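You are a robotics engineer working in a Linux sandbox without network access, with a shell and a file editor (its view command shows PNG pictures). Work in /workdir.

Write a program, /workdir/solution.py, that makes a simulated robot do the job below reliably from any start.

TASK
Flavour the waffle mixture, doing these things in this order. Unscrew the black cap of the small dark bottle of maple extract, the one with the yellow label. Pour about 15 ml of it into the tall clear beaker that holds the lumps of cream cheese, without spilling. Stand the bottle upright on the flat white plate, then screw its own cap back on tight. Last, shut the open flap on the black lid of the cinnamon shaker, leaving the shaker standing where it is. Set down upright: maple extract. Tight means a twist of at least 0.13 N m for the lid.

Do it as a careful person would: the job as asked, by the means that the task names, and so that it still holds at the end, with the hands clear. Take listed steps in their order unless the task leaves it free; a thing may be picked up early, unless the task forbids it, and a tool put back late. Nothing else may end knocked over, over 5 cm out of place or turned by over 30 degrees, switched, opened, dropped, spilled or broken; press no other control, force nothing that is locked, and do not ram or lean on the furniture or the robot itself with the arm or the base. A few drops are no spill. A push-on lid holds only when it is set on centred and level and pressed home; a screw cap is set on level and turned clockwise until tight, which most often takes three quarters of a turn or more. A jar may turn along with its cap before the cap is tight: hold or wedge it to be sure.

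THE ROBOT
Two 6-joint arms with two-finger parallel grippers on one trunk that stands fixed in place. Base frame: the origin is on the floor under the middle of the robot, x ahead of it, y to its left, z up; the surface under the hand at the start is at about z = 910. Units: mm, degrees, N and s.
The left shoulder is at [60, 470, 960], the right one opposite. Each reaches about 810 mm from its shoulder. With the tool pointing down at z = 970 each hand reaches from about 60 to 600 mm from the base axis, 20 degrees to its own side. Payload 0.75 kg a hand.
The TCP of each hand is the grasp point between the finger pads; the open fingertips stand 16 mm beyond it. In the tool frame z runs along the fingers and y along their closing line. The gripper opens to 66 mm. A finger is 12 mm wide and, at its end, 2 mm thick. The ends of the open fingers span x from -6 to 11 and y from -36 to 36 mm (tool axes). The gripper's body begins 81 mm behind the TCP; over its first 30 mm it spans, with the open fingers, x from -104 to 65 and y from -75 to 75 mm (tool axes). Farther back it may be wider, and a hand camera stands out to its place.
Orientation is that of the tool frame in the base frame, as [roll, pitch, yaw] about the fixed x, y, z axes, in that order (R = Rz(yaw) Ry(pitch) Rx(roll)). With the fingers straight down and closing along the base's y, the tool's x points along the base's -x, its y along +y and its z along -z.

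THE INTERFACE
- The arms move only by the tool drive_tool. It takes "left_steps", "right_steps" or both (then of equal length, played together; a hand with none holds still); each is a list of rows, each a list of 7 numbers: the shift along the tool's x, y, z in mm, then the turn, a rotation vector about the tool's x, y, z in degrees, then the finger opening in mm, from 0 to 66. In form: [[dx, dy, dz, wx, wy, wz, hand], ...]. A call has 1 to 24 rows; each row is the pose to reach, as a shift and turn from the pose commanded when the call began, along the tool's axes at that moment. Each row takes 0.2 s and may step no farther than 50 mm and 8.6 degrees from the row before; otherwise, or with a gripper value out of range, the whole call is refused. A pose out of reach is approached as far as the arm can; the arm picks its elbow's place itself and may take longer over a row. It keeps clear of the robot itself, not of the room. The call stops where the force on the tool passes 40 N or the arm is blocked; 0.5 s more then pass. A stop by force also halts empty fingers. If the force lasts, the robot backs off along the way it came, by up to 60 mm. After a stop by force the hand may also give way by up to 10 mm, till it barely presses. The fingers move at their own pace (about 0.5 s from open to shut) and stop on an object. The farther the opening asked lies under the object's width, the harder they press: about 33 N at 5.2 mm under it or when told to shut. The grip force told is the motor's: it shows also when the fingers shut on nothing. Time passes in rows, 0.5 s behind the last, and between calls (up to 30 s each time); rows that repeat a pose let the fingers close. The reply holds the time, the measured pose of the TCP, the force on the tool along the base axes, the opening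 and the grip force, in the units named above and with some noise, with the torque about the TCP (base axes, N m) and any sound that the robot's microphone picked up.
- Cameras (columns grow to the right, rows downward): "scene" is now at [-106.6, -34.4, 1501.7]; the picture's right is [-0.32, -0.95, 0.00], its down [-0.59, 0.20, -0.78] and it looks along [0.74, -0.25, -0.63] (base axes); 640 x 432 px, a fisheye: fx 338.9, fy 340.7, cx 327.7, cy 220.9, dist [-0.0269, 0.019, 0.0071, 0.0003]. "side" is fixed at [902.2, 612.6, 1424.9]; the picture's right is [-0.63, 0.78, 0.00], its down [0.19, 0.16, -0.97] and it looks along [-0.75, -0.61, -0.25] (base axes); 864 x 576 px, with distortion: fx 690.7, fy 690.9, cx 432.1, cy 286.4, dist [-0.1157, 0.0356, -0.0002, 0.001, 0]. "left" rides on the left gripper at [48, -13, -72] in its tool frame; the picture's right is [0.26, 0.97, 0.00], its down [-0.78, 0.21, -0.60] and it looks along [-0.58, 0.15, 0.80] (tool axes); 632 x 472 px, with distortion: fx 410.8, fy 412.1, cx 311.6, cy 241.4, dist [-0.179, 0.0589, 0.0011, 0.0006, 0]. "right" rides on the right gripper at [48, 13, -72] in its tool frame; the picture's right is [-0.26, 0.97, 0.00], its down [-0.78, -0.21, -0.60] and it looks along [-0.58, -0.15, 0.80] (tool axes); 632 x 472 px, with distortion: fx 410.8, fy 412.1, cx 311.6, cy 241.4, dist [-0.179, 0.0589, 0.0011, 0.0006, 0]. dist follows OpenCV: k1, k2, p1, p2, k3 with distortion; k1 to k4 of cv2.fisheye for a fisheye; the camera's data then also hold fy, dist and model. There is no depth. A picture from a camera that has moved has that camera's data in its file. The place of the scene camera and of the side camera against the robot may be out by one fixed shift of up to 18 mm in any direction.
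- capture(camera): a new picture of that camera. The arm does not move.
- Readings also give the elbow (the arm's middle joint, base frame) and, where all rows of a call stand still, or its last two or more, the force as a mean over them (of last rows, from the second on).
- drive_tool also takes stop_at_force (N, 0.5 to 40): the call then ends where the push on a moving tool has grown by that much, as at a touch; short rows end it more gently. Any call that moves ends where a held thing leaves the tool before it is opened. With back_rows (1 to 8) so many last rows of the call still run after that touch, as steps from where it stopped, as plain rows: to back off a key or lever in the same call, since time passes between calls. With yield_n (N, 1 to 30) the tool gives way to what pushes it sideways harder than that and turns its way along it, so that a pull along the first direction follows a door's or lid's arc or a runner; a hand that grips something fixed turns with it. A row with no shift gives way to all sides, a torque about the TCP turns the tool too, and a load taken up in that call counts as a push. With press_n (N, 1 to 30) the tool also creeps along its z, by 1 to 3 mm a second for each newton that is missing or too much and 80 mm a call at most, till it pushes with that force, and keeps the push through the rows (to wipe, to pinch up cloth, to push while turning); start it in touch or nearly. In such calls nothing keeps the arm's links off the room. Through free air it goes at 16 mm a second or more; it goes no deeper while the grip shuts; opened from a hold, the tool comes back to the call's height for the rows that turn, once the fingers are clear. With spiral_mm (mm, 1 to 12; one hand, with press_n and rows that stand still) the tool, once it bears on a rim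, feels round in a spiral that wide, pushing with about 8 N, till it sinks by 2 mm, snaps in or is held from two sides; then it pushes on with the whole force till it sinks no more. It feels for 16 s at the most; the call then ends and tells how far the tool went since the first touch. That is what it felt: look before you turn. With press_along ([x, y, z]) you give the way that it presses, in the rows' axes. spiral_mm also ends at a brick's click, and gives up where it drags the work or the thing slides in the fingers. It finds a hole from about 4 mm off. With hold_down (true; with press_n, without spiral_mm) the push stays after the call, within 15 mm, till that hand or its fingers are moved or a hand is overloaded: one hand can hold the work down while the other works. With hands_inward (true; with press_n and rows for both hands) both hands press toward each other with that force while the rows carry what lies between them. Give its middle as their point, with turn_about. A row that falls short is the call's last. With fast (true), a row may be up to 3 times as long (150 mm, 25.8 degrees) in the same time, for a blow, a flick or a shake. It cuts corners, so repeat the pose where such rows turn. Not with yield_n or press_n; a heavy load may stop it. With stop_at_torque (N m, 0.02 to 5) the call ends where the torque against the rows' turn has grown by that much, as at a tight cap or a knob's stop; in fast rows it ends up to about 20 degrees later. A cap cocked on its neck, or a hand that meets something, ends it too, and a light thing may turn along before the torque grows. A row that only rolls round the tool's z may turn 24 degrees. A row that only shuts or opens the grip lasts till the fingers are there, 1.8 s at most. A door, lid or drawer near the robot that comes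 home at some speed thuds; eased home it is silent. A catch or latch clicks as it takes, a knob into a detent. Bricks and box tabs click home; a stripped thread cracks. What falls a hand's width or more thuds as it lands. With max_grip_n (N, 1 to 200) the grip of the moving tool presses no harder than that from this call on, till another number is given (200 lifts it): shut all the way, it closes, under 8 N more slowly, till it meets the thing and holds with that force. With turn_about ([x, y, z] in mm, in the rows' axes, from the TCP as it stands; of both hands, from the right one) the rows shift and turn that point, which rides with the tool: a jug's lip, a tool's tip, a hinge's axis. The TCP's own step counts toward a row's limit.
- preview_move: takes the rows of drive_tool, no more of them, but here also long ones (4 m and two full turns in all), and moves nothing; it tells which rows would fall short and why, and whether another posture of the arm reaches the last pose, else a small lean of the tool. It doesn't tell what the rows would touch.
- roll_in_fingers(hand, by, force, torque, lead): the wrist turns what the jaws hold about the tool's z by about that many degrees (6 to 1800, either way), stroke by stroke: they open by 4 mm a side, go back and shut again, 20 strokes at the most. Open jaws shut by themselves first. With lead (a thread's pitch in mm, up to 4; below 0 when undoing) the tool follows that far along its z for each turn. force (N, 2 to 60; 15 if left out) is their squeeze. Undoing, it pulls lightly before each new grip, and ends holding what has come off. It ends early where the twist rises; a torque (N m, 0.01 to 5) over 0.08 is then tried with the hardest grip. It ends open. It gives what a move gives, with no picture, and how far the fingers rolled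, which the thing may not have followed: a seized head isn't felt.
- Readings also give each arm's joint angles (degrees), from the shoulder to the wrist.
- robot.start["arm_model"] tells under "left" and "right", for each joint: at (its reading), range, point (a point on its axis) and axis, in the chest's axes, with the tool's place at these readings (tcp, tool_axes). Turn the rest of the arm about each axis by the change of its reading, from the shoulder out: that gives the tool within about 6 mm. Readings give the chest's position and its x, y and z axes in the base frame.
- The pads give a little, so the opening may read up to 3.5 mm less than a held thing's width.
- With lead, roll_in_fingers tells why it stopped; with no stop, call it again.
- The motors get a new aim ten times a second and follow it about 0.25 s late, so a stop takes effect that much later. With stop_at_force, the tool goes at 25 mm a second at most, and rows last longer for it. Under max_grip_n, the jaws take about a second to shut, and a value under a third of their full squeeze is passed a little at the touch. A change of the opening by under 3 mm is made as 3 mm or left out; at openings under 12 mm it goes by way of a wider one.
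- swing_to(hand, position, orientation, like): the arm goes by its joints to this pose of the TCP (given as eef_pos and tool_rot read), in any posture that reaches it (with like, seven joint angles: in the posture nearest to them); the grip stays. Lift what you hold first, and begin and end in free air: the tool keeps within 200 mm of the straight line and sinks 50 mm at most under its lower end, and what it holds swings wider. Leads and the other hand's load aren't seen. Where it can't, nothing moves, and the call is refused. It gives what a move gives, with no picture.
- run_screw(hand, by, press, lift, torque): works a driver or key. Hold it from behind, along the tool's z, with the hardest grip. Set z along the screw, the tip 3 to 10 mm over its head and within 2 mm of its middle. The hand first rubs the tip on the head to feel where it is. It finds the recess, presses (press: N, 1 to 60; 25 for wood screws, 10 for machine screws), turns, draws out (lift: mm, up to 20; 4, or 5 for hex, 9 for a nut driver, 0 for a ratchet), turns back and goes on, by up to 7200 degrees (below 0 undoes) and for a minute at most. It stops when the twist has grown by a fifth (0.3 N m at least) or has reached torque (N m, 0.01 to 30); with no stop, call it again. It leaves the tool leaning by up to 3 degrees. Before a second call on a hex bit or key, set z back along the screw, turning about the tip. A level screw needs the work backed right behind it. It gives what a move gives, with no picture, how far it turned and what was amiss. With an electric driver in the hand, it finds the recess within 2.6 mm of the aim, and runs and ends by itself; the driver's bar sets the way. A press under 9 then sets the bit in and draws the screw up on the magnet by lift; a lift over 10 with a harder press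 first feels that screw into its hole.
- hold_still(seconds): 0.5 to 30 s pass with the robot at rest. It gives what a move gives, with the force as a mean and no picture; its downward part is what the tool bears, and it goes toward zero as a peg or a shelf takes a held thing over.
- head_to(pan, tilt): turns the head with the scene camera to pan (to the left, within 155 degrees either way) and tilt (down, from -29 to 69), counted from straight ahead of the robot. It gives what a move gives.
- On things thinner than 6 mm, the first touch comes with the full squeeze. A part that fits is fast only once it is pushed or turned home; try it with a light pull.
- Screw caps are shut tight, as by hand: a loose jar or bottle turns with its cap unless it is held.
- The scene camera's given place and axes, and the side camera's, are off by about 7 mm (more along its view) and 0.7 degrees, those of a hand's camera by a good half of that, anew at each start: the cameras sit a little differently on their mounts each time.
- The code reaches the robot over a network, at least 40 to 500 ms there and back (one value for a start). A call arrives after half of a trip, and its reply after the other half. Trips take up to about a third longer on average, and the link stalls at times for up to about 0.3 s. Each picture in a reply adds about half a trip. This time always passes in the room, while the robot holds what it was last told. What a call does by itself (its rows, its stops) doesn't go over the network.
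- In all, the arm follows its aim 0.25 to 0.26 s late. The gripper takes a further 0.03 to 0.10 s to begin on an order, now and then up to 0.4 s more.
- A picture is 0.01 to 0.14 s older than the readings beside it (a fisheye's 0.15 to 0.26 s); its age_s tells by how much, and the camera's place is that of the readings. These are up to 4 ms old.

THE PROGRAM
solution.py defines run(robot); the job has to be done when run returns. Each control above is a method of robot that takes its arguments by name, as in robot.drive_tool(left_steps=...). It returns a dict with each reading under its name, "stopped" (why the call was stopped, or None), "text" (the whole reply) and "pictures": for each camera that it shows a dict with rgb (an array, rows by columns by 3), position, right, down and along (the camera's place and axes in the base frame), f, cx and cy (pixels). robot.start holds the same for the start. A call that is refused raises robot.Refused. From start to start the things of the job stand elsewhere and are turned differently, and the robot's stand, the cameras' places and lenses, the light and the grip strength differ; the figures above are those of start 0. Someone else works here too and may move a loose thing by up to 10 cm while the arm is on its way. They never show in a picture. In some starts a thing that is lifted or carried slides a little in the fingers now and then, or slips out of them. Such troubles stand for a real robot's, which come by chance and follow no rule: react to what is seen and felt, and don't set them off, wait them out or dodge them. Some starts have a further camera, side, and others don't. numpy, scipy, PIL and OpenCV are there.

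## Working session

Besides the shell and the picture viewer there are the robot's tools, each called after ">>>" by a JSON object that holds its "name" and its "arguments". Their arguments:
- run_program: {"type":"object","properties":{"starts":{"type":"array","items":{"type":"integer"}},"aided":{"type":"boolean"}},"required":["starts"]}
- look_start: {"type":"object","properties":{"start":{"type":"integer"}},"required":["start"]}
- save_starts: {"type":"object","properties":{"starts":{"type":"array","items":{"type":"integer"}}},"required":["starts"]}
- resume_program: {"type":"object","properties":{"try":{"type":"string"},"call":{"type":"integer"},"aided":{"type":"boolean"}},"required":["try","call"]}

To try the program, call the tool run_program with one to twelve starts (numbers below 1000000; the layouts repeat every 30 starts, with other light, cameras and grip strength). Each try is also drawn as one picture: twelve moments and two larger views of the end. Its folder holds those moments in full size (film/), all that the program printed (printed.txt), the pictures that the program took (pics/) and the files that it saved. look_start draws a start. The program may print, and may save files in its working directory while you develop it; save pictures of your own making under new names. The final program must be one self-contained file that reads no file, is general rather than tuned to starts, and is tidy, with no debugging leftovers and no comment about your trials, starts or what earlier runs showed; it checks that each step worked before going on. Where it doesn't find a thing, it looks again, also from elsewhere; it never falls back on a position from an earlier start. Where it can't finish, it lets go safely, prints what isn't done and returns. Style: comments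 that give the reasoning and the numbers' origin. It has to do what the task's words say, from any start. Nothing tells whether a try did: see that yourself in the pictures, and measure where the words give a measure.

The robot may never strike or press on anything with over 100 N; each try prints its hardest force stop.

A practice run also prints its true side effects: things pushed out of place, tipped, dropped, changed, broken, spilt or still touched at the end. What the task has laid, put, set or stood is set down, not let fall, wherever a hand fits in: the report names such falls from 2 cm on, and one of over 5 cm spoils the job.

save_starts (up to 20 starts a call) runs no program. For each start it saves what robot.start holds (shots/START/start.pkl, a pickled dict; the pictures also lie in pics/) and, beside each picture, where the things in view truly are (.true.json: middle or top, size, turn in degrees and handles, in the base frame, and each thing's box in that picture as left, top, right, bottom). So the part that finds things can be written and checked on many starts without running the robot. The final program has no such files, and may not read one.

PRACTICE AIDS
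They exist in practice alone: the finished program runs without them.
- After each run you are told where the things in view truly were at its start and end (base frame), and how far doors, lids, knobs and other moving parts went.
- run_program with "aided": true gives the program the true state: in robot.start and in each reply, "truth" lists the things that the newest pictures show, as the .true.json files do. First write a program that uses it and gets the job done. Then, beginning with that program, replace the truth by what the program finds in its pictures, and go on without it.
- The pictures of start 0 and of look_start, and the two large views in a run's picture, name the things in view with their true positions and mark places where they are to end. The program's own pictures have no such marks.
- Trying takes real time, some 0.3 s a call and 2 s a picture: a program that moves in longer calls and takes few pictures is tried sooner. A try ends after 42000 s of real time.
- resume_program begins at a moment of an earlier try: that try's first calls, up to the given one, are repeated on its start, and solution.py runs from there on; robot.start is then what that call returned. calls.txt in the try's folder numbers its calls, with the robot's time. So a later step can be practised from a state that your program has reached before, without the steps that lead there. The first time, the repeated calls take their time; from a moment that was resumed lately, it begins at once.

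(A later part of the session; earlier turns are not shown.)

>>> {"name": "run_program", "arguments": {"starts": [0,8,16,46,12,19,7], "aided": true}}

```text
start 0: the program ran to its end; ended at 420 s after 291 calls; force stops 0; side effects: none; picture: runs/046_start0/film.png
truly, at the start (base frame, mm): maple extract bottle middle [473.0, -79.0, 955.0], turned -17.0 degrees; mixing beaker middle [375.0, 64.0, 1005.0], turned -117.0 degrees; side plate middle [350.0, -232.0, 920.0], turned 100.0 degrees; cinnamon shaker flap middle [379.0, 180.0, 1055.0], turned to 88.0 degrees (shut 0.0, open 110.0); tongs middle [514.0, -431.0, 925.0], turned -90.0 degrees; cinnamon shaker cap middle [380.0, 180.0, 1029.0], turned -90.0 degrees; cereal bowl middle [564.0, 377.0, 962.0], turned -90.0 degrees; cinnamon shaker middle [380.0, 180.0, 972.0], turned -90.0 degrees; stick blender middle [575.0, -341.0, 940.0], turned -90.0 degrees; blender button middle [575.0, -232.0, 969.0], slid to -0.0 (shut 0.0, open 3.0); cream cheese slice middle [363.0, 70.0, 971.0]
truly, at the end (base frame, mm): maple extract bottle middle [346.0, -232.0, 962.0], turned -58.0 degrees; mixing beaker middle [375.0, 64.0, 1005.0], turned -117.0 degrees; side plate middle [350.0, -232.0, 920.0], turned 100.0 degrees; cinnamon shaker flap middle [379.0, 180.0, 1055.0], turned to 88.0 degrees (shut 0.0, open 110.0); lid middle [346.0, -232.0, 1002.0], turned 19.0 degrees; tongs middle [514.0, -431.0, 925.0], turned -90.0 degrees; cinnamon shaker cap middle [380.0, 180.0, 1029.0], turned -90.0 degrees; cereal bowl middle [564.0, 377.0, 962.0], turned -90.0 degrees; cinnamon shaker middle [380.0, 180.0, 972.0], turned -90.0 degrees; stick blender middle [575.0, -341.0, 940.0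], turned -90.0 degrees; blender button middle [575.0, -232.0, 969.0], slid to -0.0 (shut 0.0, open 3.0)
truly, parts that move: cinnamon shaker flap turns from 0 (shut) to 110 (open) degrees: 88 at the start, 88 to 88 on the way, 88 at the end; blender button slides from 0 (shut) to 3 (open) mm: -0 at the start, -0 to -0 on the way, -0 at the end; left gadget drawer slides from 0 (shut) to 360 (open) mm: 0 at the start, 0 to 0 on the way, 0 at the end; right gadget drawer slides from 0 (shut) to 360 (open) mm: 0 at the start, 0 to 0 on the way, 0 at the end; cutlery drawer slides from 0 (shut) to 360 (open) mm: 0 at the start, 0 to 0 on the way, 0 at the end

start 8: the program ran to its end; ended at 361 s after 247 calls; force stops 0; side effects: none; picture: runs/046_start8/film.png
truly, at the start (base frame, mm): maple extract bottle middle [364.0, 30.0, 955.0], turned -102.0 degrees; mixing beaker middle [450.0, 46.0, 1005.0], turned -90.0 degrees; side plate middle [342.0, -172.0, 920.0], turned 19.0 degrees; cinnamon shaker flap middle [379.0, 180.0, 1055.0], turned to 88.0 degrees (shut 0.0, open 110.0); tongs middle [514.0, -431.0, 925.0], turned -90.0 degrees; cinnamon shaker cap middle [380.0, 180.0, 1029.0], turned -90.0 degrees; cereal bowl middle [564.0, 377.0, 962.0], turned -90.0 degrees; cinnamon shaker middle [380.0, 180.0, 972.0], turned -90.0 degrees; stick blender middle [575.0, -341.0, 940.0], turned -90.0 degrees; blender button middle [575.0, -232.0, 969.0], slid to -0.0 (shut 0.0, open 3.0); paper towel middle [640.0, -638.0, 911.0], its own corners [[503.0, -568.0, 911.0], [508.0, -718.0, 911.0], [777.0, -708.0, 911.0], [772.0, -558.0, 911.0]], 100% lying open
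truly, at the end (base frame, mm): maple extract bottle middle [344.0, -170.0, 962.0], turned -125.0 degrees; mixing beaker middle [450.0, 46.0, 1005.0], turned -90.0 degrees; side plate middle [342.0, -172.0, 920.0], turned 19.0 degrees; cinnamon shaker flap middle [379.0, 180.0, 1055.0], turned to 88.0 degrees (shut 0.0, open 110.0); tongs middle [514.0, -431.0, 925.0], turned -90.0 degrees; lid middle [344.0, -170.0, 1002.0], turned -54.0 degrees; cinnamon shaker cap middle [380.0, 180.0, 1029.0], turned -90.0 degrees; cereal bowl middle [564.0, 377.0, 962.0], turned -90.0 degrees; cinnamon shaker middle [380.0, 180.0, 972.0], turned -90.0 degrees; stick blender middle [575.0, -341.0, 940.0], turned -90.0 degrees; blender button middle [575.0, -232.0, 969.0], slid to -0.0 (shut 0.0, open 3.0); paper towel middle [640.0, -638.0, 911.0], its own corners [[503.0, -568.0, 911.0], [508.0, -718.0, 911.0], [777.0, -708.0, 911.0], [772.0, -558.0, 911.0]], 100% lying open
truly, parts that move: cinnamon shaker flap turns from 0 (shut) to 110 (open) degrees: 88 at the start, 88 to 88 on the way, 88 at the end; blender button slides from 0 (shut) to 3 (open) mm: -0 at the start, -0 to -0 on the way, -0 at the end; cutlery drawer slides from 0 (shut) to 360 (open) mm: 0 at the start, 0 to 0 on the way, 0 at the end; left gadget drawer slides from 0 (shut) to 360 (open) mm: 0 at the start, 0 to 0 on the way, 0 at the end; right gadget drawer slides from 0 (shut) to 360 (open) mm: 0 at the start, 0 to 0 on the way, 0 at the end

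start 16: the program ran to its end; ended at 333 s after 254 calls; force stops 0; side effects: none; picture: runs/046_start16/film.png
truly, at the start (base frame, mm): maple extract bottle middle [457.0, -51.0, 955.0], turned -75.0 degrees; mixing beaker middle [410.0, 200.0, 1005.0], turned 118.0 degrees; side plate middle [402.0, -225.0, 920.0], turned 35.0 degrees; cinnamon shaker flap middle [429.0, 330.0, 1055.0], turned to 88.0 degrees (shut 0.0, open 110.0); cinnamon shaker cap middle [430.0, 330.0, 1029.0], turned -90.0 degrees; cinnamon shaker middle [430.0, 330.0, 972.0], turned -90.0 degrees; cream cheese slice middle [423.0, 207.0, 971.0]; cream cheese lump middle [412.0, 197.0, 939.0]; cereal bowl middle [614.0, 527.0, 962.0], turned -90.0 degrees; blender beater disc middle [625.0, -367.0, 940.0], turned to -0.0 degrees (shut 0.0, open 360.0); tongs middle [564.0, -281.0, 925.0], turned -90.0 degrees
truly, at the end (base frame, mm): maple extract bottle middle [404.0, -220.0, 962.0], turned -136.0 degrees; mixing beaker middle [410.0, 200.0, 1005.0], turned 118.0 degrees; side plate middle [402.0, -225.0, 920.0], turned 35.0 degrees; cinnamon shaker flap middle [429.0, 330.0, 1055.0], turned to 88.0 degrees (shut 0.0, open 110.0); cinnamon shaker cap middle [430.0, 330.0, 1029.0], turned -90.0 degrees; cinnamon shaker middle [430.0, 330.0, 972.0], turned -90.0 degrees; lid middle [404.0, -220.0, 1002.0], turned -55.0 degrees; cream cheese slice middle [423.0, 207.0, 971.0]; cream cheese lump middle [412.0, 197.0, 939.0]; cereal bowl middle [614.0, 527.0, 962.0], turned -90.0 degrees; blender beater disc middle [625.0, -367.0, 940.0], turned to -0.0 degrees (shut 0.0, open 360.0); tongs middle [564.0, -281.0, 925.0], turned -90.0 degrees
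truly, parts that move: cinnamon shaker flap turns from 0 (shut) to 110 (open) degrees: 88 at the start, 88 to 88 on the way, 88 at the end; blender beater disc turns from 0 (shut) to 360 (open) degrees: -0 at the start, -0 to -0 on the way, -0 at the end; blender button slides from 0 (shut) to 3 (open) mm: -0 at the start, -0 to -0 on the way, -0 at the end; left gadget drawer slides from 0 (shut) to 360 (open) mm: 0 at the start, 0 to 0 on the way, 0 at the end; right gadget drawer slides from 0 (shut) to 360 (open) mm: 0 at the start, 0 to 0 on the way, 0 at the end

start 46: the program ran to its end; ended at 402 s after 279 calls; force stops 1, the hardest at 40 N; side effects: none; picture: runs/046_start46/film.png
truly, at the start (base frame, mm): maple extract bottle middle [457.0, -51.0, 955.0], turned -75.0 degrees; mixing beaker middle [410.0, 200.0, 1005.0], turned 118.0 degrees; side plate middle [402.0, -225.0, 920.0], turned 35.0 degrees; cinnamon shaker flap middle [429.0, 330.0, 1055.0], turned to 88.0 degrees (shut 0.0, open 110.0); cinnamon shaker cap middle [430.0, 330.0, 1029.0], turned -90.0 degrees; cinnamon shaker middle [430.0, 330.0, 972.0], turned -90.0 degrees; cream cheese slice middle [423.0, 207.0, 971.0]; cream cheese lump middle [412.0, 197.0, 939.0]; cereal bowl middle [614.0, 527.0, 962.0], turned -90.0 degrees; blender beater disc middle [625.0, -367.0, 940.0], turned to -0.0 degrees (shut 0.0, open 360.0); tongs middle [564.0, -281.0, 925.0], turned -90.0 degrees
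truly, at the end (base frame, mm): maple extract bottle middle [405.0, -227.0, 962.0], turned -169.0 degrees; mixing beaker middle [410.0, 200.0, 1005.0], turned 118.0 degrees; side plate middle [402.0, -225.0, 920.0], turned 35.0 degrees; cinnamon shaker flap middle [429.0, 330.0, 1055.0], turned to 88.0 degrees (shut 0.0, open 110.0); cinnamon shaker cap middle [430.0, 330.0, 1029.0], turned -90.0 degrees; cinnamon shaker middle [430.0, 330.0, 972.0], turned -90.0 degrees; lid middle [405.0, -227.0, 1002.0], turned -102.0 degrees; cream cheese slice middle [423.0, 207.0, 971.0]; cream cheese lump middle [412.0, 197.0, 939.0]; cereal bowl middle [614.0, 527.0, 962.0], turned -90.0 degrees; blender beater disc middle [625.0, -367.0, 940.0], turned to -0.0 degrees (shut 0.0, open 360.0); tongs middle [564.0, -281.0, 925.0], turned -90.0 degrees
truly, parts that move: cinnamon shaker flap turns from 0 (shut) to 110 (open) degrees: 88 at the start, 88 to 88 on the way, 88 at the end; blender beater disc turns from 0 (shut) to 360 (open) degrees: -0 at the start, -0 to -0 on the way, -0 at the end; blender button slides from 0 (shut) to 3 (open) mm: -0 at the start, -0 to -0 on the way, -0 at the end; left gadget drawer slides from 0 (shut) to 360 (open) mm: 0 at the start, 0 to 0 on the way, 0 at the end; right gadget drawer slides from 0 (shut) to 360 (open) mm: 0 at the start, 0 to 0 on the way, 0 at the end

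start 12: the program ran to its end; ended at 388 s after 235 calls; force stops 0; side effects: none; picture: runs/046_start12/film.png
truly, at the start (base frame, mm): maple extract bottle middle [498.0, -167.0, 955.0], turned -158.0 degrees; mixing beaker middle [479.0, -65.0, 1005.0], turned 83.0 degrees; side plate middle [410.0, -331.0, 920.0], turned -4.0 degrees; cinnamon shaker flap middle [429.0, 130.0, 1055.0], turned to 88.0 degrees (shut 0.0, open 110.0); tongs middle [564.0, -481.0, 925.0], turned -90.0 degrees; cinnamon shaker cap middle [430.0, 130.0, 1029.0], turned -90.0 degrees; lid middle [498.0, -167.0, 995.0], turned -158.0 degrees; cereal bowl middle [614.0, 327.0, 962.0], turned -90.0 degrees; cinnamon shaker middle [430.0, 130.0, 972.0], turned -90.0 degrees; stick blender middle [625.0, -391.0, 940.0], turned -90.0 degrees; blender button middle [625.0, -282.0, 969.0], slid to -0.0 (shut 0.0, open 3.0)
truly, at the end (base frame, mm): maple extract bottle middle [407.0, -329.0, 962.0], turned 93.0 degrees; mixing beaker middle [479.0, -65.0, 1005.0], turned 83.0 degrees; side plate middle [410.0, -331.0, 920.0], turned -4.0 degrees; cinnamon shaker flap middle [429.0, 130.0, 1055.0], turned to 88.0 degrees (shut 0.0, open 110.0); lid middle [407.0, -329.0, 1002.0], turned 167.0 degrees; tongs middle [564.0, -481.0, 925.0], turned -90.0 degrees; cinnamon shaker cap middle [430.0, 130.0, 1029.0], turned -90.0 degrees; cereal bowl middle [614.0, 327.0, 962.0], turned -90.0 degrees; stick blender middle [625.0, -391.0, 940.0], turned -90.0 degrees; blender button middle [625.0, -282.0, 969.0], slid to -0.0 (shut 0.0, open 3.0); cinnamon shaker middle [430.0, 130.0, 972.0], turned -90.0 degrees
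truly, parts that move: cinnamon shaker flap turns from 0 (shut) to 110 (open) degrees: 88 at the start, 88 to 88 on the way, 88 at the end; blender button slides from 0 (shut) to 3 (open) mm: -0 at the start, -0 to -0 on the way, -0 at the end; left gadget drawer slides from 0 (shut) to 360 (open) mm: 0 at the start, 0 to 0 on the way, 0 at the end; right gadget drawer slides from 0 (shut) to 360 (open) mm: 0 at the start, 0 to 0 on the way, 0 at the end

start 19: the program ran to its end; ended at 452 s after 281 calls; force stops 1, the hardest at 40 N; side effects: none; picture: runs/046_start19/film.png
truly, at the start (base frame, mm): maple extract bottle middle [420.0, 98.0, 955.0], turned -37.0 degrees; mixing beaker middle [544.0, 172.0, 1005.0], turned 51.0 degrees; side plate middle [485.0, -251.0, 920.0], turned -15.0 degrees; cinnamon shaker flap middle [529.0, 330.0, 1055.0], turned to 88.0 degrees (shut 0.0, open 110.0); cinnamon shaker cap middle [530.0, 330.0, 1029.0], turned -90.0 degrees; cinnamon shaker middle [530.0, 330.0, 972.0], turned -90.0 degrees; lid middle [420.0, 98.0, 995.0], turned -37.0 degrees; cream cheese slice middle [555.0, 163.0, 971.0]; cream cheese lump middle [542.0, 169.0, 939.0]
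truly, at the end (base frame, mm): maple extract bottle middle [480.0, -251.0, 962.0], turned -132.0 degrees; mixing beaker middle [544.0, 172.0, 1005.0], turned 51.0 degrees; side plate middle [485.0, -251.0, 920.0], turned -15.0 degrees; cinnamon shaker flap middle [529.0, 330.0, 1055.0], turned to 88.0 degrees (shut 0.0, open 110.0); cinnamon shaker cap middle [530.0, 330.0, 1029.0], turned -90.0 degrees; lid middle [480.0, -251.0, 1002.0], turned -66.0 degrees; cinnamon shaker middle [530.0, 330.0, 972.0], turned -90.0 degrees; cream cheese slice middle [555.0, 163.0, 971.0]; cream cheese lump middle [542.0, 169.0, 939.0]
truly, parts that move: cinnamon shaker flap turns from 0 (shut) to 110 (open) degrees: 88 at the start, 88 to 88 on the way, 88 at the end; left gadget drawer slides from 0 (shut) to 360 (open) mm: 0 at the start, 0 to 0 on the way, 0 at the end; blender button slides from 0 (shut) to 3 (open) mm: -0 at the start, -0 to -0 on the way, -0 at the end; cutlery drawer slides from 0 (shut) to 360 (open) mm: 0 at the start, 0 to 0 on the way, 0 at the end; right gadget drawer slides from 0 (shut) to 360 (open) mm: 0 at the start, 0 to 0 on the way, 0 at the end; blender beater disc turns from 0 (shut) to 360 (open) degrees: -0 at the start, -0 to -0 on the way, -0 at the end

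start 7: the program ran to its end; ended at 370 s after 305 calls; force stops 0; side effects: none; picture: runs/046_start7/film.png
truly, at the start (base frame, mm): maple extract bottle middle [374.0, -193.0, 955.0], turned -5.0 degrees; mixing beaker middle [416.0, 36.0, 1005.0], turned 116.0 degrees; side plate middle [329.0, -374.0, 920.0], turned 100.0 degrees; cinnamon shaker flap middle [379.0, 180.0, 1055.0], turned to 88.0 degrees (shut 0.0, open 110.0); tongs middle [514.0, -431.0, 925.0], turned -90.0 degrees; cinnamon shaker cap middle [380.0, 180.0, 1029.0], turned -90.0 degrees; lid middle [374.0, -193.0, 995.0], turned -5.0 degrees; cereal bowl middle [564.0, 377.0, 962.0], turned -90.0 degrees; cinnamon shaker middle [380.0, 180.0, 972.0], turned -90.0 degrees; stick blender middle [575.0, -341.0, 940.0], turned -90.0 degrees; blender button middle [575.0, -232.0, 969.0], slid to -0.0 (shut 0.0, open 3.0)
truly, at the end (base frame, mm): maple extract bottle middle [322.0, -368.0, 962.0], turned -71.0 degrees; mixing beaker middle [416.0, 36.0, 1005.0], turned 116.0 degrees; side plate middle [329.0, -374.0, 920.0], turned 100.0 degrees; cinnamon shaker flap middle [379.0, 180.0, 1055.0], turned to 88.0 degrees (shut 0.0, open 110.0); lid middle [322.0, -368.0, 1002.0], turned -5.0 degrees; tongs middle [514.0, -431.0, 925.0], turned -90.0 degrees; cinnamon shaker cap middle [380.0, 180.0, 1029.0], turned -90.0 degrees; cereal bowl middle [564.0, 377.0, 962.0], turned -90.0 degrees; cinnamon shaker middle [380.0, 180.0, 972.0], turned -90.0 degrees; stick blender middle [575.0, -341.0, 940.0], turned -90.0 degrees; blender button middle [575.0, -232.0, 969.0], slid to -0.0 (shut 0.0, open 3.0); paper towel middle [640.0, -638.0, 911.0], its own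 corners [[503.0, -568.0, 911.0], [508.0, -718.0, 911.0], [777.0, -708.0, 911.0], [772.0, -558.0, 911.0]], 100% lying open
truly, parts that move: cinnamon shaker flap turns from 0 (shut) to 110 (open) degrees: 88 at the start, 88 to 88 on the way, 88 at the end; blender button slides from 0 (shut) to 3 (open) mm: -0 at the start, -0 to -0 on the way, -0 at the end; left gadget drawer slides from 0 (shut) to 360 (open) mm: 0 at the start, 0 to 0 on the way, 0 at the end; cutlery drawer slides from 0 (shut) to 360 (open) mm: 0 at the start, 0 to 0 on the way, 0 at the end; right gadget drawer slides from 0 (shut) to 360 (open) mm: 0 at the start, 0 to 0 on the way, 0 at the end
```

```bash
cd /workdir && ls && wc -l src/*.py && cat src/a_head.py && cat /tmp/ed.py && cat dev/build.py
```

```text
dev
m1.png
m2.png
pics
runs
shots
solution.py
src
src_bak_1845
start0
tab.py
   76 src/a_head.py
  347 src/b_vision.py
  342 src/c_arm.py
  351 src/d_job.py
  105 src/e_pour.py
  187 src/f_cap.py
   48 src/g_flap.py
   38 src/h_run.py
 1494 total
"""Flavour the waffle mixture with maple extract.

The right hand lifts the bottle by its cap, the left hand holds its body while the cap is
unscrewed and then pours, watched by the right hand's camera. The right hand takes the open
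bottle back by its neck, stands it on the plate and screws the cap on. The left hand shuts the
shaker's flap.

Units are mm, degrees and newtons; places are in the robot's base frame.
"""
import contextlib
import itertools
import math

import cv2
import numpy as np
from scipy.spatial.transform import Rotation

UP = np.array([0.0, 0.0, 1.0])
COUNTER = 910.0  # height of the work top, as given


class Trouble(Exception):
    """A step has failed in a way that trying again has not mended."""


class Slipped(Trouble):
    """What a hand held has left its fingers."""


# ---------------------------------------------------------------------------------- geometry

def norm(v):
    return float(np.linalg.norm(v))


def unit(v):
    v = np.asarray(v, float)
    return v / (np.linalg.norm(v, axis=-1, keepdims=True) + 1e-12)


def flat(v):
    return np.array([v[0], v[1], 0.0])


def at_height(p, z):
    return np.array([p[0], p[1], z], float)


def heading(azimuth):
    return np.array([math.cos(math.radians(azimuth)), math.sin(math.radians(azimuth)), 0.0])


def bearing(v):
    return math.degrees(math.atan2(v[1], v[0]))


def matrix(rotation_vector):
    return Rotation.from_rotvec(rotation_vector, degrees=True).as_matrix()


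def vector(rotation_matrix):
    return Rotation.from_matrix(rotation_matrix).as_rotvec(degrees=True)


def between(a, b):
    """The shortest rotation that takes direction a to direction b."""
    return Rotation.align_vectors([b], [a])[0].as_matrix()


def aim(azimuth, pitch, roll=0.0):
    """Tool axes with the fingers toward azimuth, pitch under the horizon; at roll 0 they close
    level and the camera is underneath."""
    z = heading(azimuth) * math.cos(math.radians(pitch)) - UP * math.sin(math.radians(pitch))
    y = heading(azimuth + 90)
    return np.column_stack([np.cross(y, z), y, z]) @ matrix(UP * roll)

def sub(path, old, new, count=1):
    s=open(path).read()
    assert s.count(old)>=1, (path, old[:60])
    assert count!=1 or s.count(old)==1, ('many', path, old[:60])
    open(path,'w').write(s.replace(old,new))
def between(path, a, b, new):
    s=open(path).read(); i=s.index(a); j=s.index(b,i+1) if b else len(s)
    open(path,'w').write(s[:i]+new+s[j:])
# usage: build.py step,step,... [run:step to resume after] [extra.py]
import sys,glob,base64,pickle
src=''.join(open(f).read() for f in sorted(glob.glob('/workdir/src/[a-z]_*.py')))
if len(sys.argv)<2: open('/workdir/solution.py','w').write(src); print('final',src.count('\n')); sys.exit()
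state=''; extra=''; verbose=False; watch=False
for a in sys.argv[2:]:
    if a.endswith('.py'): extra+=open(a).read()
    elif a=='-v': verbose=True
    elif a=='-w': watch=True
    else:
        r,s=a.split(':'); f=glob.glob(f'/workdir/runs/{r}*/state_{s}.pkl')[0]; b=open(f,'rb').read(); state=base64.b64encode(b).decode(); print('resume',f.split('/')[3],'call',pickle.loads(b)['n'])
open('/workdir/solution.py','w').write(src+open('/workdir/dev/hooks.py').read()+f'\nVERBOSE={verbose}\nWATCH={watch}\nPLAN={sys.argv[1].split(",")!r}\nSTATE={state!r}\n'+extra)
```

```bash
cd /workdir && python3 dev/sum.py 46 | cut -c1-220 | head -150
```

```text
046_start0 | (75,0,0,45.0) | (75,0,0,45.0) | (75,0,0,45.0) | slid-1.5 | stood 910.6 | (90,0,0,45.0) | (90,0,0,45.0) | (90,0,0,45.0) | slid12.6 | (90,0,0,45.0) | (90,0,0,45.0) | slid-4.2 | slid-0.5 | hc16.0 | stood 910.0 
046_start12 | (50,45,0,45.0) | (50,45,0,45.0) | (50,45,0,45.0) | slid-0.1 | stood 908.3 | (90,0,0,45.0) | (90,0,0,45.0) | slid-3.4 | slid-1.6 | hc16.0 | stood 911.0 | slid-2.3 | stood 917.5 | hc15.8 | sd17.5 | sd17.5 | h
046_start16 | (75,0,0,45.0) | (75,0,0,45.0) | slid1.1 | stood 908.7 | (90,0,0,45.0) | (90,0,0,45.0) | slid-0.8 | slid-1.8 | hc16.0 | stood 910.0 | slid-5.3 | stood 920.8 | hc16.1 | sd19.6 | sd19.6 | hc16.1 | true17.9 | m
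046_start19 | (50,0,0,45.0) | (50,0,0,45.0) | (50,0,0,45.0) | slid-1.6 | stood 912.1 | (90,0,0,45.0) | (90,0,0,45.0) | (90,0,0,45.0) | slid-3.3 | slid-1.3 | hc16.0 | stood 910.1 | slid-2.2 | stood 918.8 | hc16.9 | sd18.1
046_start46 | (75,0,0,45.0) | (75,0,0,45.0) | (75,0,0,45.0) | slid0.0 | stood 909.3 | (90,0,0,45.0) | (90,0,0,45.0) | slid1.1 | slid-4.9 | hc16.0 | stood 911.3 | slid-6.2 | stood 935.5 | hc16.1 | sd14.2 | sd14.2 | hc16.1
046_start7 | (90,0,0,45.0) | (90,0,0,45.0) | slid-4.1 | slid0.0 | hc16.0 | stood 910.7 | slid-4.4 | stood 921.5 | hc16.1 | sd15.5 | sd16.0 | hc16.6 | sd16.8 | hc17.4 | true14.0 | mouth err [ 2.1 -1.3] | landings 9 | low 
046_start8 | (50,-30,0,45.0) | (50,-30,0,45.0) | (50,-30,0,45.0) | STOP 19 stopped in row 6 (right hand): the held thing left the tool; the commanded pose is now the measured one | (50,-30,0,45.0) | (50,-30,0,45.0) | sli
```

```bash
cd /workdir && cat src/b_vision.py
```

```text
# ------------------------------------------------------------------------------------ vision
# Every thing of the job is a body of revolution. It is found by laying its outline over the
# picture and asking each piece of the outline for the kind of edge that belongs there.

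DARK, YELLOW, TAN, GREY, GLASSY, WHITE = range(6)  # what lies on the inner side of an edge


class Shape:
    """profile: (radius, height, edge kind of the stretch that begins there), from the foot up.
    rings: (radius, height, kind, side, arc), level circles whose inner side is above (-1), below
    (1) or toward the axis (0), seen within arc degrees of their nearest point.
    filling: rates what lies inside the outline, from 0 to 1."""

    def __init__(self, profile, rings=(), step=2.5, filling=None):
        self.profile = np.array([p[:2] for p in profile], float).reshape(-1, 2)
        self.kinds = [p[2] for p in profile]
        self.rings, self.step, self.filling = rings, step, filling
        self.middle = max([p[1] for p in list(profile) + list(rings)]) / 2
        self.known = {}

    def outline(self, out, up):
        """Points, outward directions and kinds of the edges seen from (out, 0, up)."""
        key = (round(math.degrees(math.atan2(up - self.middle, out))),
               round(20 * math.log(math.hypot(out, up - self.middle))))
            self.known[key] = self.trace(np.array([max(out, 1.0), 0.0, up]))

    def trace(self, eye):
        parts = []

        def add(radius, height, angle, tangent, outward, kind):
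            """tangent and outward are given as (radial, around, up)."""
            radius, height, angle = np.broadcast_arrays(radius, height, angle)
            c, s = np.cos(angle), np.sin(angle)
            turned = [np.column_stack([v[0] * c - v[1] * s, v[0] * s + v[1] * c, v[2] + 0 * c])
                      for v in (tangent, outward)]
            parts.append((np.column_stack([radius * c, radius * s, height]), *turned,
                          np.full(len(c), kind)))

        def around(radius):
            return np.linspace(-np.pi, np.pi, 2 * int(np.pi * radius / self.step), endpoint=False)

        runs = np.diff(self.profile, axis=0)
        normals = unit(runs[:, ::-1] * [1, -1])
        for i, (run, normal) in enumerate(zip(runs, normals)):
            radius, height = self.profile[i]
            if self.kinds[i] is None:
                continue
            # A cone's limb lies where its normal is square to the line of sight.
            grazing = normal[0] * radius + normal[1] * (height - eye[2])
            if abs(grazing) < abs(normal[0] * eye[0]):
                count = max(1, int(norm(run) / self.step))
                along = (np.arange(count) + 0.5) / count
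                for side in (-1, 1):
                    add(radius + along * run[0], height + along * run[1],
                        side * math.acos(grazing / (normal[0] * eye[0])),
                        (run[0], 0, run[1]), (normal[0], 0, normal[1]), self.kinds[i])
            # A convex corner shows where only one of its two faces looks at the eye.
            if i and runs[i - 1, 0] * run[1] > runs[i - 1, 1] * run[0]:
                angle = around(radius)
                before, after = (n[0] * (eye[0] * np.cos(angle) - radius) + n[1] * (eye[2] - height)
                                 for n in (normals[i - 1], normal))
                mean = normals[i - 1] + normal
                add(radius, height, angle[before * after < 0], (0, 1, 0), (mean[0], 0, mean[1]),
                    self.kinds[i])
        limbs = sum(len(part[0]) for part in parts)
        for radius, height, kind, side, arc in self.rings:
            angle = around(radius)
            add(radius, height, angle[np.abs(angle) <= math.radians(arc)], (0, 1, 0),
                (1 - abs(side), 0, side), kind)

        points, tangents, outward, kinds = map(np.concatenate, zip(*parts))
        sight = unit(eye - points)
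        across = unit(np.cross(tangents, sight))
        across *= np.sign((across * outward).sum(1))[:, None]
        painted = np.arange(len(points)) >= limbs
        seen = np.ones(len(points), bool)
        if len(self.profile):  # drop edges that have the body itself before or behind them
            ray = points[:, None] + sight[:, None] * np.arange(-90, 90, 1.5)[:, None]
            heights = self.profile[:, 1] + 1e-6 * np.arange(len(self.profile))
            wall = np.interp(ray[..., 2], heights, self.profile[:, 0], left=0, right=0)
            inside = np.hypot(ray[..., 0], ray[..., 1]) < wall - 0.4
            seen = ~inside[:, 61:].any(1) & (painted | ~inside.any(1))
        return points[seen], across[seen], kinds[seen]


def ring(radius, height, angles):
    return np.array([heading(a) * radius + UP * height for a in angles])


def middle_of(values):
    """The median along the last axis, with unseen values counted as low."""
    return np.median(np.nan_to_num(values, nan=-9), -1)


def ramp(value, bad, good):
    return np.clip((value - bad) / (good - bad), 0.1, 1)


def holds_cheese(view, place):
    """Pale, slightly warm lumps fill the lowest 40 mm of the beaker, over its cold grey foot.
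    The wooden board is far warmer than either."""
    lumps = place(np.vstack([ring(12, 28, range(0, 360, 60)), ring(18, 22, (-50, 0, 50))]))
    foot = place(ring(41, 4, range(-60, 61, 20)))
    warmth = np.nan_to_num(view.at(view.warmth, lumps))
    warmer = middle_of(warmth) + middle_of(-view.at(view.warmth, foot))
    beside = np.nan_to_num(view.at(view.warmth, place(ring(60, 0, range(-105, 106, 15)))))
    return (ramp(warmer, 0, 0.04) * ramp(np.sort(warmth)[..., -3], 0.2, 0.14)
            * ramp((beside < 0.08).mean(-1), 0.4, 0.9)
            * ramp(middle_of(view.at(view.light, lumps)), 0.25, 0.45))


def is_plate(view, place):
    """The plate is pale all over, and its near rim casts a shadow, which a paper does not."""
    face = place(np.vstack([ring(35, 8, range(0, 360, 45)), ring(70, 15, range(0, 360, 20))]))
    pale = (view.at(view.light, face) > 0.7) & (view.at(view.warmth, face) < 0.08)
    rim, under = (view.at(view.light, place(ring(radius, 19, range(-50, 51, 10)))) for radius in (76, 91))
    return ramp(pale.mean(-1), 0, 0.7) * ramp(middle_of(1 - under / (rim + 0.01)), 0, 0.12)


# Sizes are measured from pictures of the things themselves.
BOTTLE_RADIUS, BOTTLE_HEIGHT, CAPPED_HEIGHT, CAP_HEIGHT = 20.0, 91.0, 94.0, 18.0
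GLASS = [(0, 0, DARK), (17.6, 0, DARK), (20.1, 2.5, DARK), (20.1, 6.3, YELLOW), (20.1, 55.2, DARK),
         (18.7, 61.6, DARK), (15.1, 65.6, DARK), (11.9, 69.5, DARK), (8.5, 74, DARK)]
LABEL = [(20.1, 6.3, YELLOW, -1, 65), (20.1, 55.2, YELLOW, 1, 65)]
CAPPED = Shape(GLASS + [(8.5, 76.3, DARK), (11.3, 76.3, DARK), (11.3, 93, DARK), (10.3, 94, DARK),
                        (0, 94, None)], LABEL)
UNCAPPED = Shape(GLASS + [(8.5, 91, DARK), (0, 91, None)], LABEL + [(20.1, 55.2, DARK, -1, 80)], 1.5)
LABELLED = Shape([(20.1, 6.3, YELLOW), (20.1, 55.2, None)], LABEL)  # shows among black fingers too
CAP = Shape([(0, 0, DARK), (11.3, 0, DARK), (11.3, 16.8, DARK), (10.3, 17.8, DARK), (0, 17.8, None)],
            step=1.5)
CAP_TOP = Shape([], [(10.8, CAP_HEIGHT, DARK, 0, 180)], 1.5)  # darker than the cap's wall and the fingers
BEAKER_RADIUS, BEAKER_HEIGHT = 58.0, 190.0  # with the spout
BEAKER = Shape([(36.4, 26, GLASSY), (44, 118, None)], [(51.2, 1, GREY, 0, 110)], 4, holds_cheese)
PLATE_RADIUS, PLATE_HEIGHT, PLATE_FLOOR = 85.0, 20.0, 7.0
PLATE = Shape([], [(83.5, 19, WHITE, 0, 180)], 6, is_plate)
PLATE_RIM = Shape([], PLATE.rings, 4)
SHAKER_RADIUS, SHAKER_HEIGHT, FLAP_LENGTH = 31.0, 131.0, 33.0
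SHAKER = Shape([(0, 0, TAN), (30.5, 2, TAN), (30.5, 98, None), (31, 106, DARK), (31, 130, DARK),
                (0, 130, None)], [(31, 106, DARK, -1, 65)], step=4)
LID = Shape([(0, -24, DARK), (31, -24, DARK), (31, 0, DARK), (0, 0, None)])  # from its top down
# A finger's outline, as seen from its hand's camera: the far edge, the tip and the outer near
# edge. Each is two ends in tool axes, with y counted outward from the pad, and its outer side.
FINGER = [((-1.5, 0.2, 14), (-14.9, 3.8, -24), (-1, 0, 0)), ((1, 0, 16), (7, 0, 16), (0, 0, 1)),
          ((9.5, 3.1, 14), (16.2, 17.2, -19), (0, 1, 0))]


class Found:
    def __init__(self, foot, axis, score):
        self.foot, self.axis, self.score = foot, axis, score

    def point(self, height):
        return self.foot + self.axis * height


class View:
    """One picture with its camera, and a map for each kind of edge."""

    def __init__(self, picture):
        self.camera = picture
        self.eye = np.array(picture["position"], float)
        self.axes = np.array([picture[k] for k in ("right", "down", "along")], float)
        self.focal = float(picture["f"])
        # Colours count relative to the brightest third of the picture, which is the pale
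        # counter or wall: that takes out the exposure and the colour cast.
        rgb = cv2.GaussianBlur(np.asarray(picture["rgb"], np.float32), (0, 0), 0.7)
        sparse = rgb[::4, ::4].reshape(-1, 3)
        pale = sparse[sparse.min(1) >= np.percentile(sparse.min(1), 70)]
        self.rgb = rgb / np.maximum(np.median(pale, axis=0), 20)
        r, g, b = cv2.split(self.rgb)
        self.light, self.warmth = self.rgb.mean(2), (r - b) / (r + b + 0.3)
        # Faint edges are sought among pale things alone, or any cord would outshine them.
        faint = np.where(self.light > 0.3, np.log(self.light + 0.05), np.nan).astype(np.float32)
        # Each map is scaled so that a plain edge of its kind is a step of about 1.
        self.maps = {DARK: -2.5 * np.sqrt(np.minimum(self.rgb.max(2), 1) + 0.03),
                     YELLOW: 12 * np.maximum((g - b) / (g + b + 0.15)
                                             - 1.2 * np.maximum(r - g, 0) / (r + g + 0.15), 0),
                     TAN: 7 * self.warmth, GREY: -8 * faint, GLASSY: -12 * faint, WHITE: 10 * faint}

    def project(self, points):
        x, y, z = np.moveaxis((points - self.eye) @ self.axes.T, -1, 0)
        k = self.camera["dist"]
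        if self.camera["model"] == "fisheye":
            radius = np.hypot(x, y) + 1e-9
            angle = np.arctan2(radius, z)
            s = angle * angle
            scale = angle * (1 + s * (k[0] + s * (k[1] + s * (k[2] + s * k[3])))) / radius
            u, v = x * scale, y * scale
        else:
            x, y = x / np.maximum(z, 1e-3), y / np.maximum(z, 1e-3)
            s = np.minimum(x * x + y * y, 2.5)
            scale = 1 + s * (k[0] + s * (k[1] + s * k[4]))
            u = x * scale + 2 * k[2] * x * y + k[3] * (s + 2 * x * x)
            v = y * scale + k[2] * (s + 2 * y * y) + 2 * k[3] * x * y
        return np.stack([self.focal * u + self.camera["cx"],
                         self.camera["fy"] * v + self.camera["cy"]], -1)

    def finger_offset(self, tcp, axes, gap):
        """How far, in tool axes, the hand's own fingers seem to be from their place; and a score."""
        points, across = [], []
        for side, line in itertools.product((-1, 1), FINGER):
            start, end, outward = np.array(line) * [1, side, 1] @ axes.T
            points.append(tcp + side * gap / 2 * axes[:, 1] + np.linspace(start, end, 16))
            normal = unit(np.cross(end - start, self.eye - points[-1]))
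            across.append(normal * np.sign(normal @ outward)[:, None])
        points = np.concatenate(points)
        across = self.lay(points, np.concatenate(across))[1]
        offset = np.zeros(3)
        for step, count, cap in ((1.5, 10, 1), (0.4, 5, 1), (0.12, 5, 9)):
            grid = offset + step * np.array(list(itertools.product(range(-count, count + 1), repeat=3)))
            strength = np.nan_to_num(self.edges(self.project(points + (grid @ axes.T)[:, None]), across[None],
                                                np.full(len(points), DARK), 3 * step + 1))
            best = np.argmax(np.clip(strength, -0.5, cap).mean(1))
            offset = grid[best]
        return offset, float((strength[best] > 0.3).mean())

    def hide_fingers(self, tcp, axes, gap):
        """Blank the hand's own fingers: two wedges that widen from the tips backward."""
        height, width = self.rgb.shape[:2]
        c = self.camera
        pixels = np.stack(np.meshgrid(np.arange(1.5, width, 4), np.arange(1.5, height, 4)), -1)
        lens = np.array([[c["f"], 0, c["cx"]], [0, c["fy"], c["cy"]], [0, 0, 1]], float)
        plane = cv2.undistortPoints(pixels.reshape(-1, 1, 2), lens, np.array(c["dist"], float))[:, 0]
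        rays = unit(np.column_stack([plane, np.ones(len(plane))])) @ self.axes @ axes
        x, y, z = ((self.eye - tcp) @ axes + rays[:, None] * np.arange(20, 125, 2)[:, None]).T
        back, out = 17 - z, np.abs(y) - gap / 2
        hit = ((back > 0) & (out > 0.1 * back - 1) & (out < 3 + 0.43 * back)
               & (x > -1 - 0.35 * back) & (x < 9 + 0.21 * back)).any(0)
        hit = cv2.dilate(hit.reshape(pixels.shape[:2]).astype(np.uint8), np.ones((3, 3)))
        hidden = cv2.resize(hit, (width, height), interpolation=cv2.INTER_NEAREST) > 0
        for image in (self.light, self.warmth, self.maps[DARK]):
            image[hidden] = np.nan

    @staticmethod
    def sample(image, pixels):
        """Values at an array of pixel places; NaN where nothing is seen."""
        places = np.clip(pixels, -9, 9999).astype(np.float32).reshape(-1, pixels.shape[-2], 2)
        values = cv2.remap(image, places, None, cv2.INTER_LINEAR, borderValue=(math.nan,) * 4)
        return values.reshape(pixels.shape[:-1] + image.shape[2:])

    def at(self, image, points):
        return self.sample(image, self.project(points))

    def edges(self, pixels, across, kinds, width):
        """How well an edge of each point's kind lies at pixels[..., point, :]."""
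        strength = np.zeros(pixels.shape[:-1], np.float32)
        for kind in np.unique(kinds):
            here = pixels[..., kinds == kind, :]
            step = across[..., kinds == kind, :] * width
            strength[..., kinds == kind] = (self.sample(self.maps[kind], here - step)
                                            - self.sample(self.maps[kind], here + step))
        return strength

    def lay(self, points, outward):
        pixels = self.project(points)
        return pixels, unit(self.project(points + 0.1 * outward) - pixels)

    def rate(self, shape, place, strength, kinds):
        """One score in 0..1: every kind of edge has to be there, and enough of it in sight."""
        score = 1.0
        for kind in np.unique(kinds):
            part = np.clip(strength[..., kinds == kind], -0.5, 1)
            seen = np.maximum(np.isfinite(part).sum(-1), 0.5 * part.shape[-1])
            score = score * np.maximum(np.nansum(part, -1) / seen, 0.01)
        return score ** (1 / len(np.unique(kinds))) * (shape.filling(self, place) if shape.filling else 1)

    def frame(self, foot, axis):
        """Axes at a thing's foot: toward the eye, sideways, along its axis."""
        toward = unit(self.eye - foot - ((self.eye - foot) @ axis) * axis)
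        return np.array([toward, np.cross(axis, toward), axis])

    def search(self, shape, centre, axis, reach, rise, allowed, count):
        """The best few places within reach of centre across the axis, and rise along it."""
        frame = self.frame(centre, axis)
        out, _, up = frame @ (self.eye - centre)
        pixel = math.hypot(out, up - shape.middle) / self.focal  # mm that one pixel spans
        step = max(2 * pixel, reach / 85, 1.5)
        feet, scores = [], []
        for distance in np.arange(max(out - reach, step), out + reach, step):
            angle = np.arange(-np.pi, np.pi, step / distance)
            toward = np.outer(np.cos(angle), frame[0]) + np.outer(np.sin(angle), frame[1])
            level = self.eye - up * axis - distance * toward
            keep = (np.linalg.norm(level - centre, axis=1) <= reach) & allowed(level)
            if not keep.any():
                continue
            toward, level = toward[keep], level[keep]
            frames = np.stack([toward, np.cross(axis, toward), axis + 0 * toward], 1)
            for lift in np.linspace(-rise, rise, 2 * int(rise / max(step, 4)) + 1) if rise > step else [0]:
                points, outward, kinds = shape.outline(distance, up - lift)
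                feet.append(level + lift * axis)

                def place(local):
                    return local @ frames + feet[-1][:, None]

                pixels, across = self.lay(place(points[::2]), outward[::2] @ frames)
                strength = self.edges(pixels, across, kinds[::2], max(1.6, 0.8 * step / pixel))
                scores.append(self.rate(shape, place, strength, kinds[::2]))
        if not feet:
            return []
        feet, scores, best = np.concatenate(feet), np.concatenate(scores), []
        for _ in range(count):
            best.append(feet[np.argmax(scores)])
            scores[np.linalg.norm(feet - best[-1], axis=1) < 3 * step + 2] = 0
        return best

    def fit(self, shape, foot, axis, lean, rise):
        """Move the outline onto the nearest edges. lean (degrees) and rise (mm) tell how far the
        axis and the height may plausibly be off."""
        foot0, axis0 = foot, axis
        pixel = norm(self.eye - foot - axis * shape.middle) / self.focal
        widest, width = min(10.0, 2 + 3 / pixel), 1.4 + 0.3 / pixel
        for span in (*np.geomspace(widest, 2.5, 5), 2.5, 0):
            frame = self.frame(foot, axis)
            local, outward, kinds = shape.outline(*(frame @ (self.eye - foot))[::2])
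            points = foot + local @ frame
            pixels, across = self.lay(points, outward @ frame)
            if not span:
                strength = self.edges(pixels, across, kinds, width)
                return Found(foot, axis, float(self.rate(shape, lambda p: foot + p @ frame, strength, kinds)))
            offsets = np.arange(-span, span + 0.01, 0.25)
            strength = np.nan_to_num(self.edges(pixels + offsets[:, None, None] * across, across[None],
                                                kinds, 0.8 * width))
            peak = np.argmax(strength * np.exp(-0.5 * (offsets[:, None] / span) ** 2), 0)
            weight = np.clip(strength[peak, np.arange(len(peak))], 0, 1)
            # Five small motions: three shifts and two leans about the middle.
            arm = local - [0, 0, shape.middle]
            motions = [*frame, *(np.outer(arm[:, 2], frame[i]) - np.outer(arm[:, i], axis) for i in (0, 1))]
            slopes = np.array([((self.project(points + 0.001 * m) - pixels) * across).sum(1) / 0.001
                               for m in motions]).T
            stiffness = (2 / np.array([40, 40, rise, math.radians(lean), math.radians(lean)])) ** 2
            home = np.r_[frame @ (foot0 - foot), frame[:2] @ (axis0 - axis)]
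            change = np.zeros(5)
            for scale in np.geomspace(span, 0.7, 6):
                w = weight / (1 + ((offsets[peak] - slopes @ change) / scale) ** 2)
                change = np.linalg.solve(slopes.T @ (slopes * w[:, None]) + np.diag(stiffness),
                                         slopes.T @ (w * offsets[peak]) + stiffness * home)
            middle = foot + axis * shape.middle + change[:3] @ frame
            axis = unit(axis + change[3:] @ frame[:2])
            foot = middle - axis * shape.middle

    def find(self, shape, centre, reach, axis=UP, lean=3.0, rise=12.0, allowed=lambda feet: True):
        starts = self.search(shape, np.asarray(centre, float), axis, reach, rise, allowed, 4)
        fits = [self.fit(shape, foot, axis, lean, rise or 1.0) for foot in starts]
        return max(fits, key=lambda f: f.score, default=Found(centre, axis, 0.0))
```

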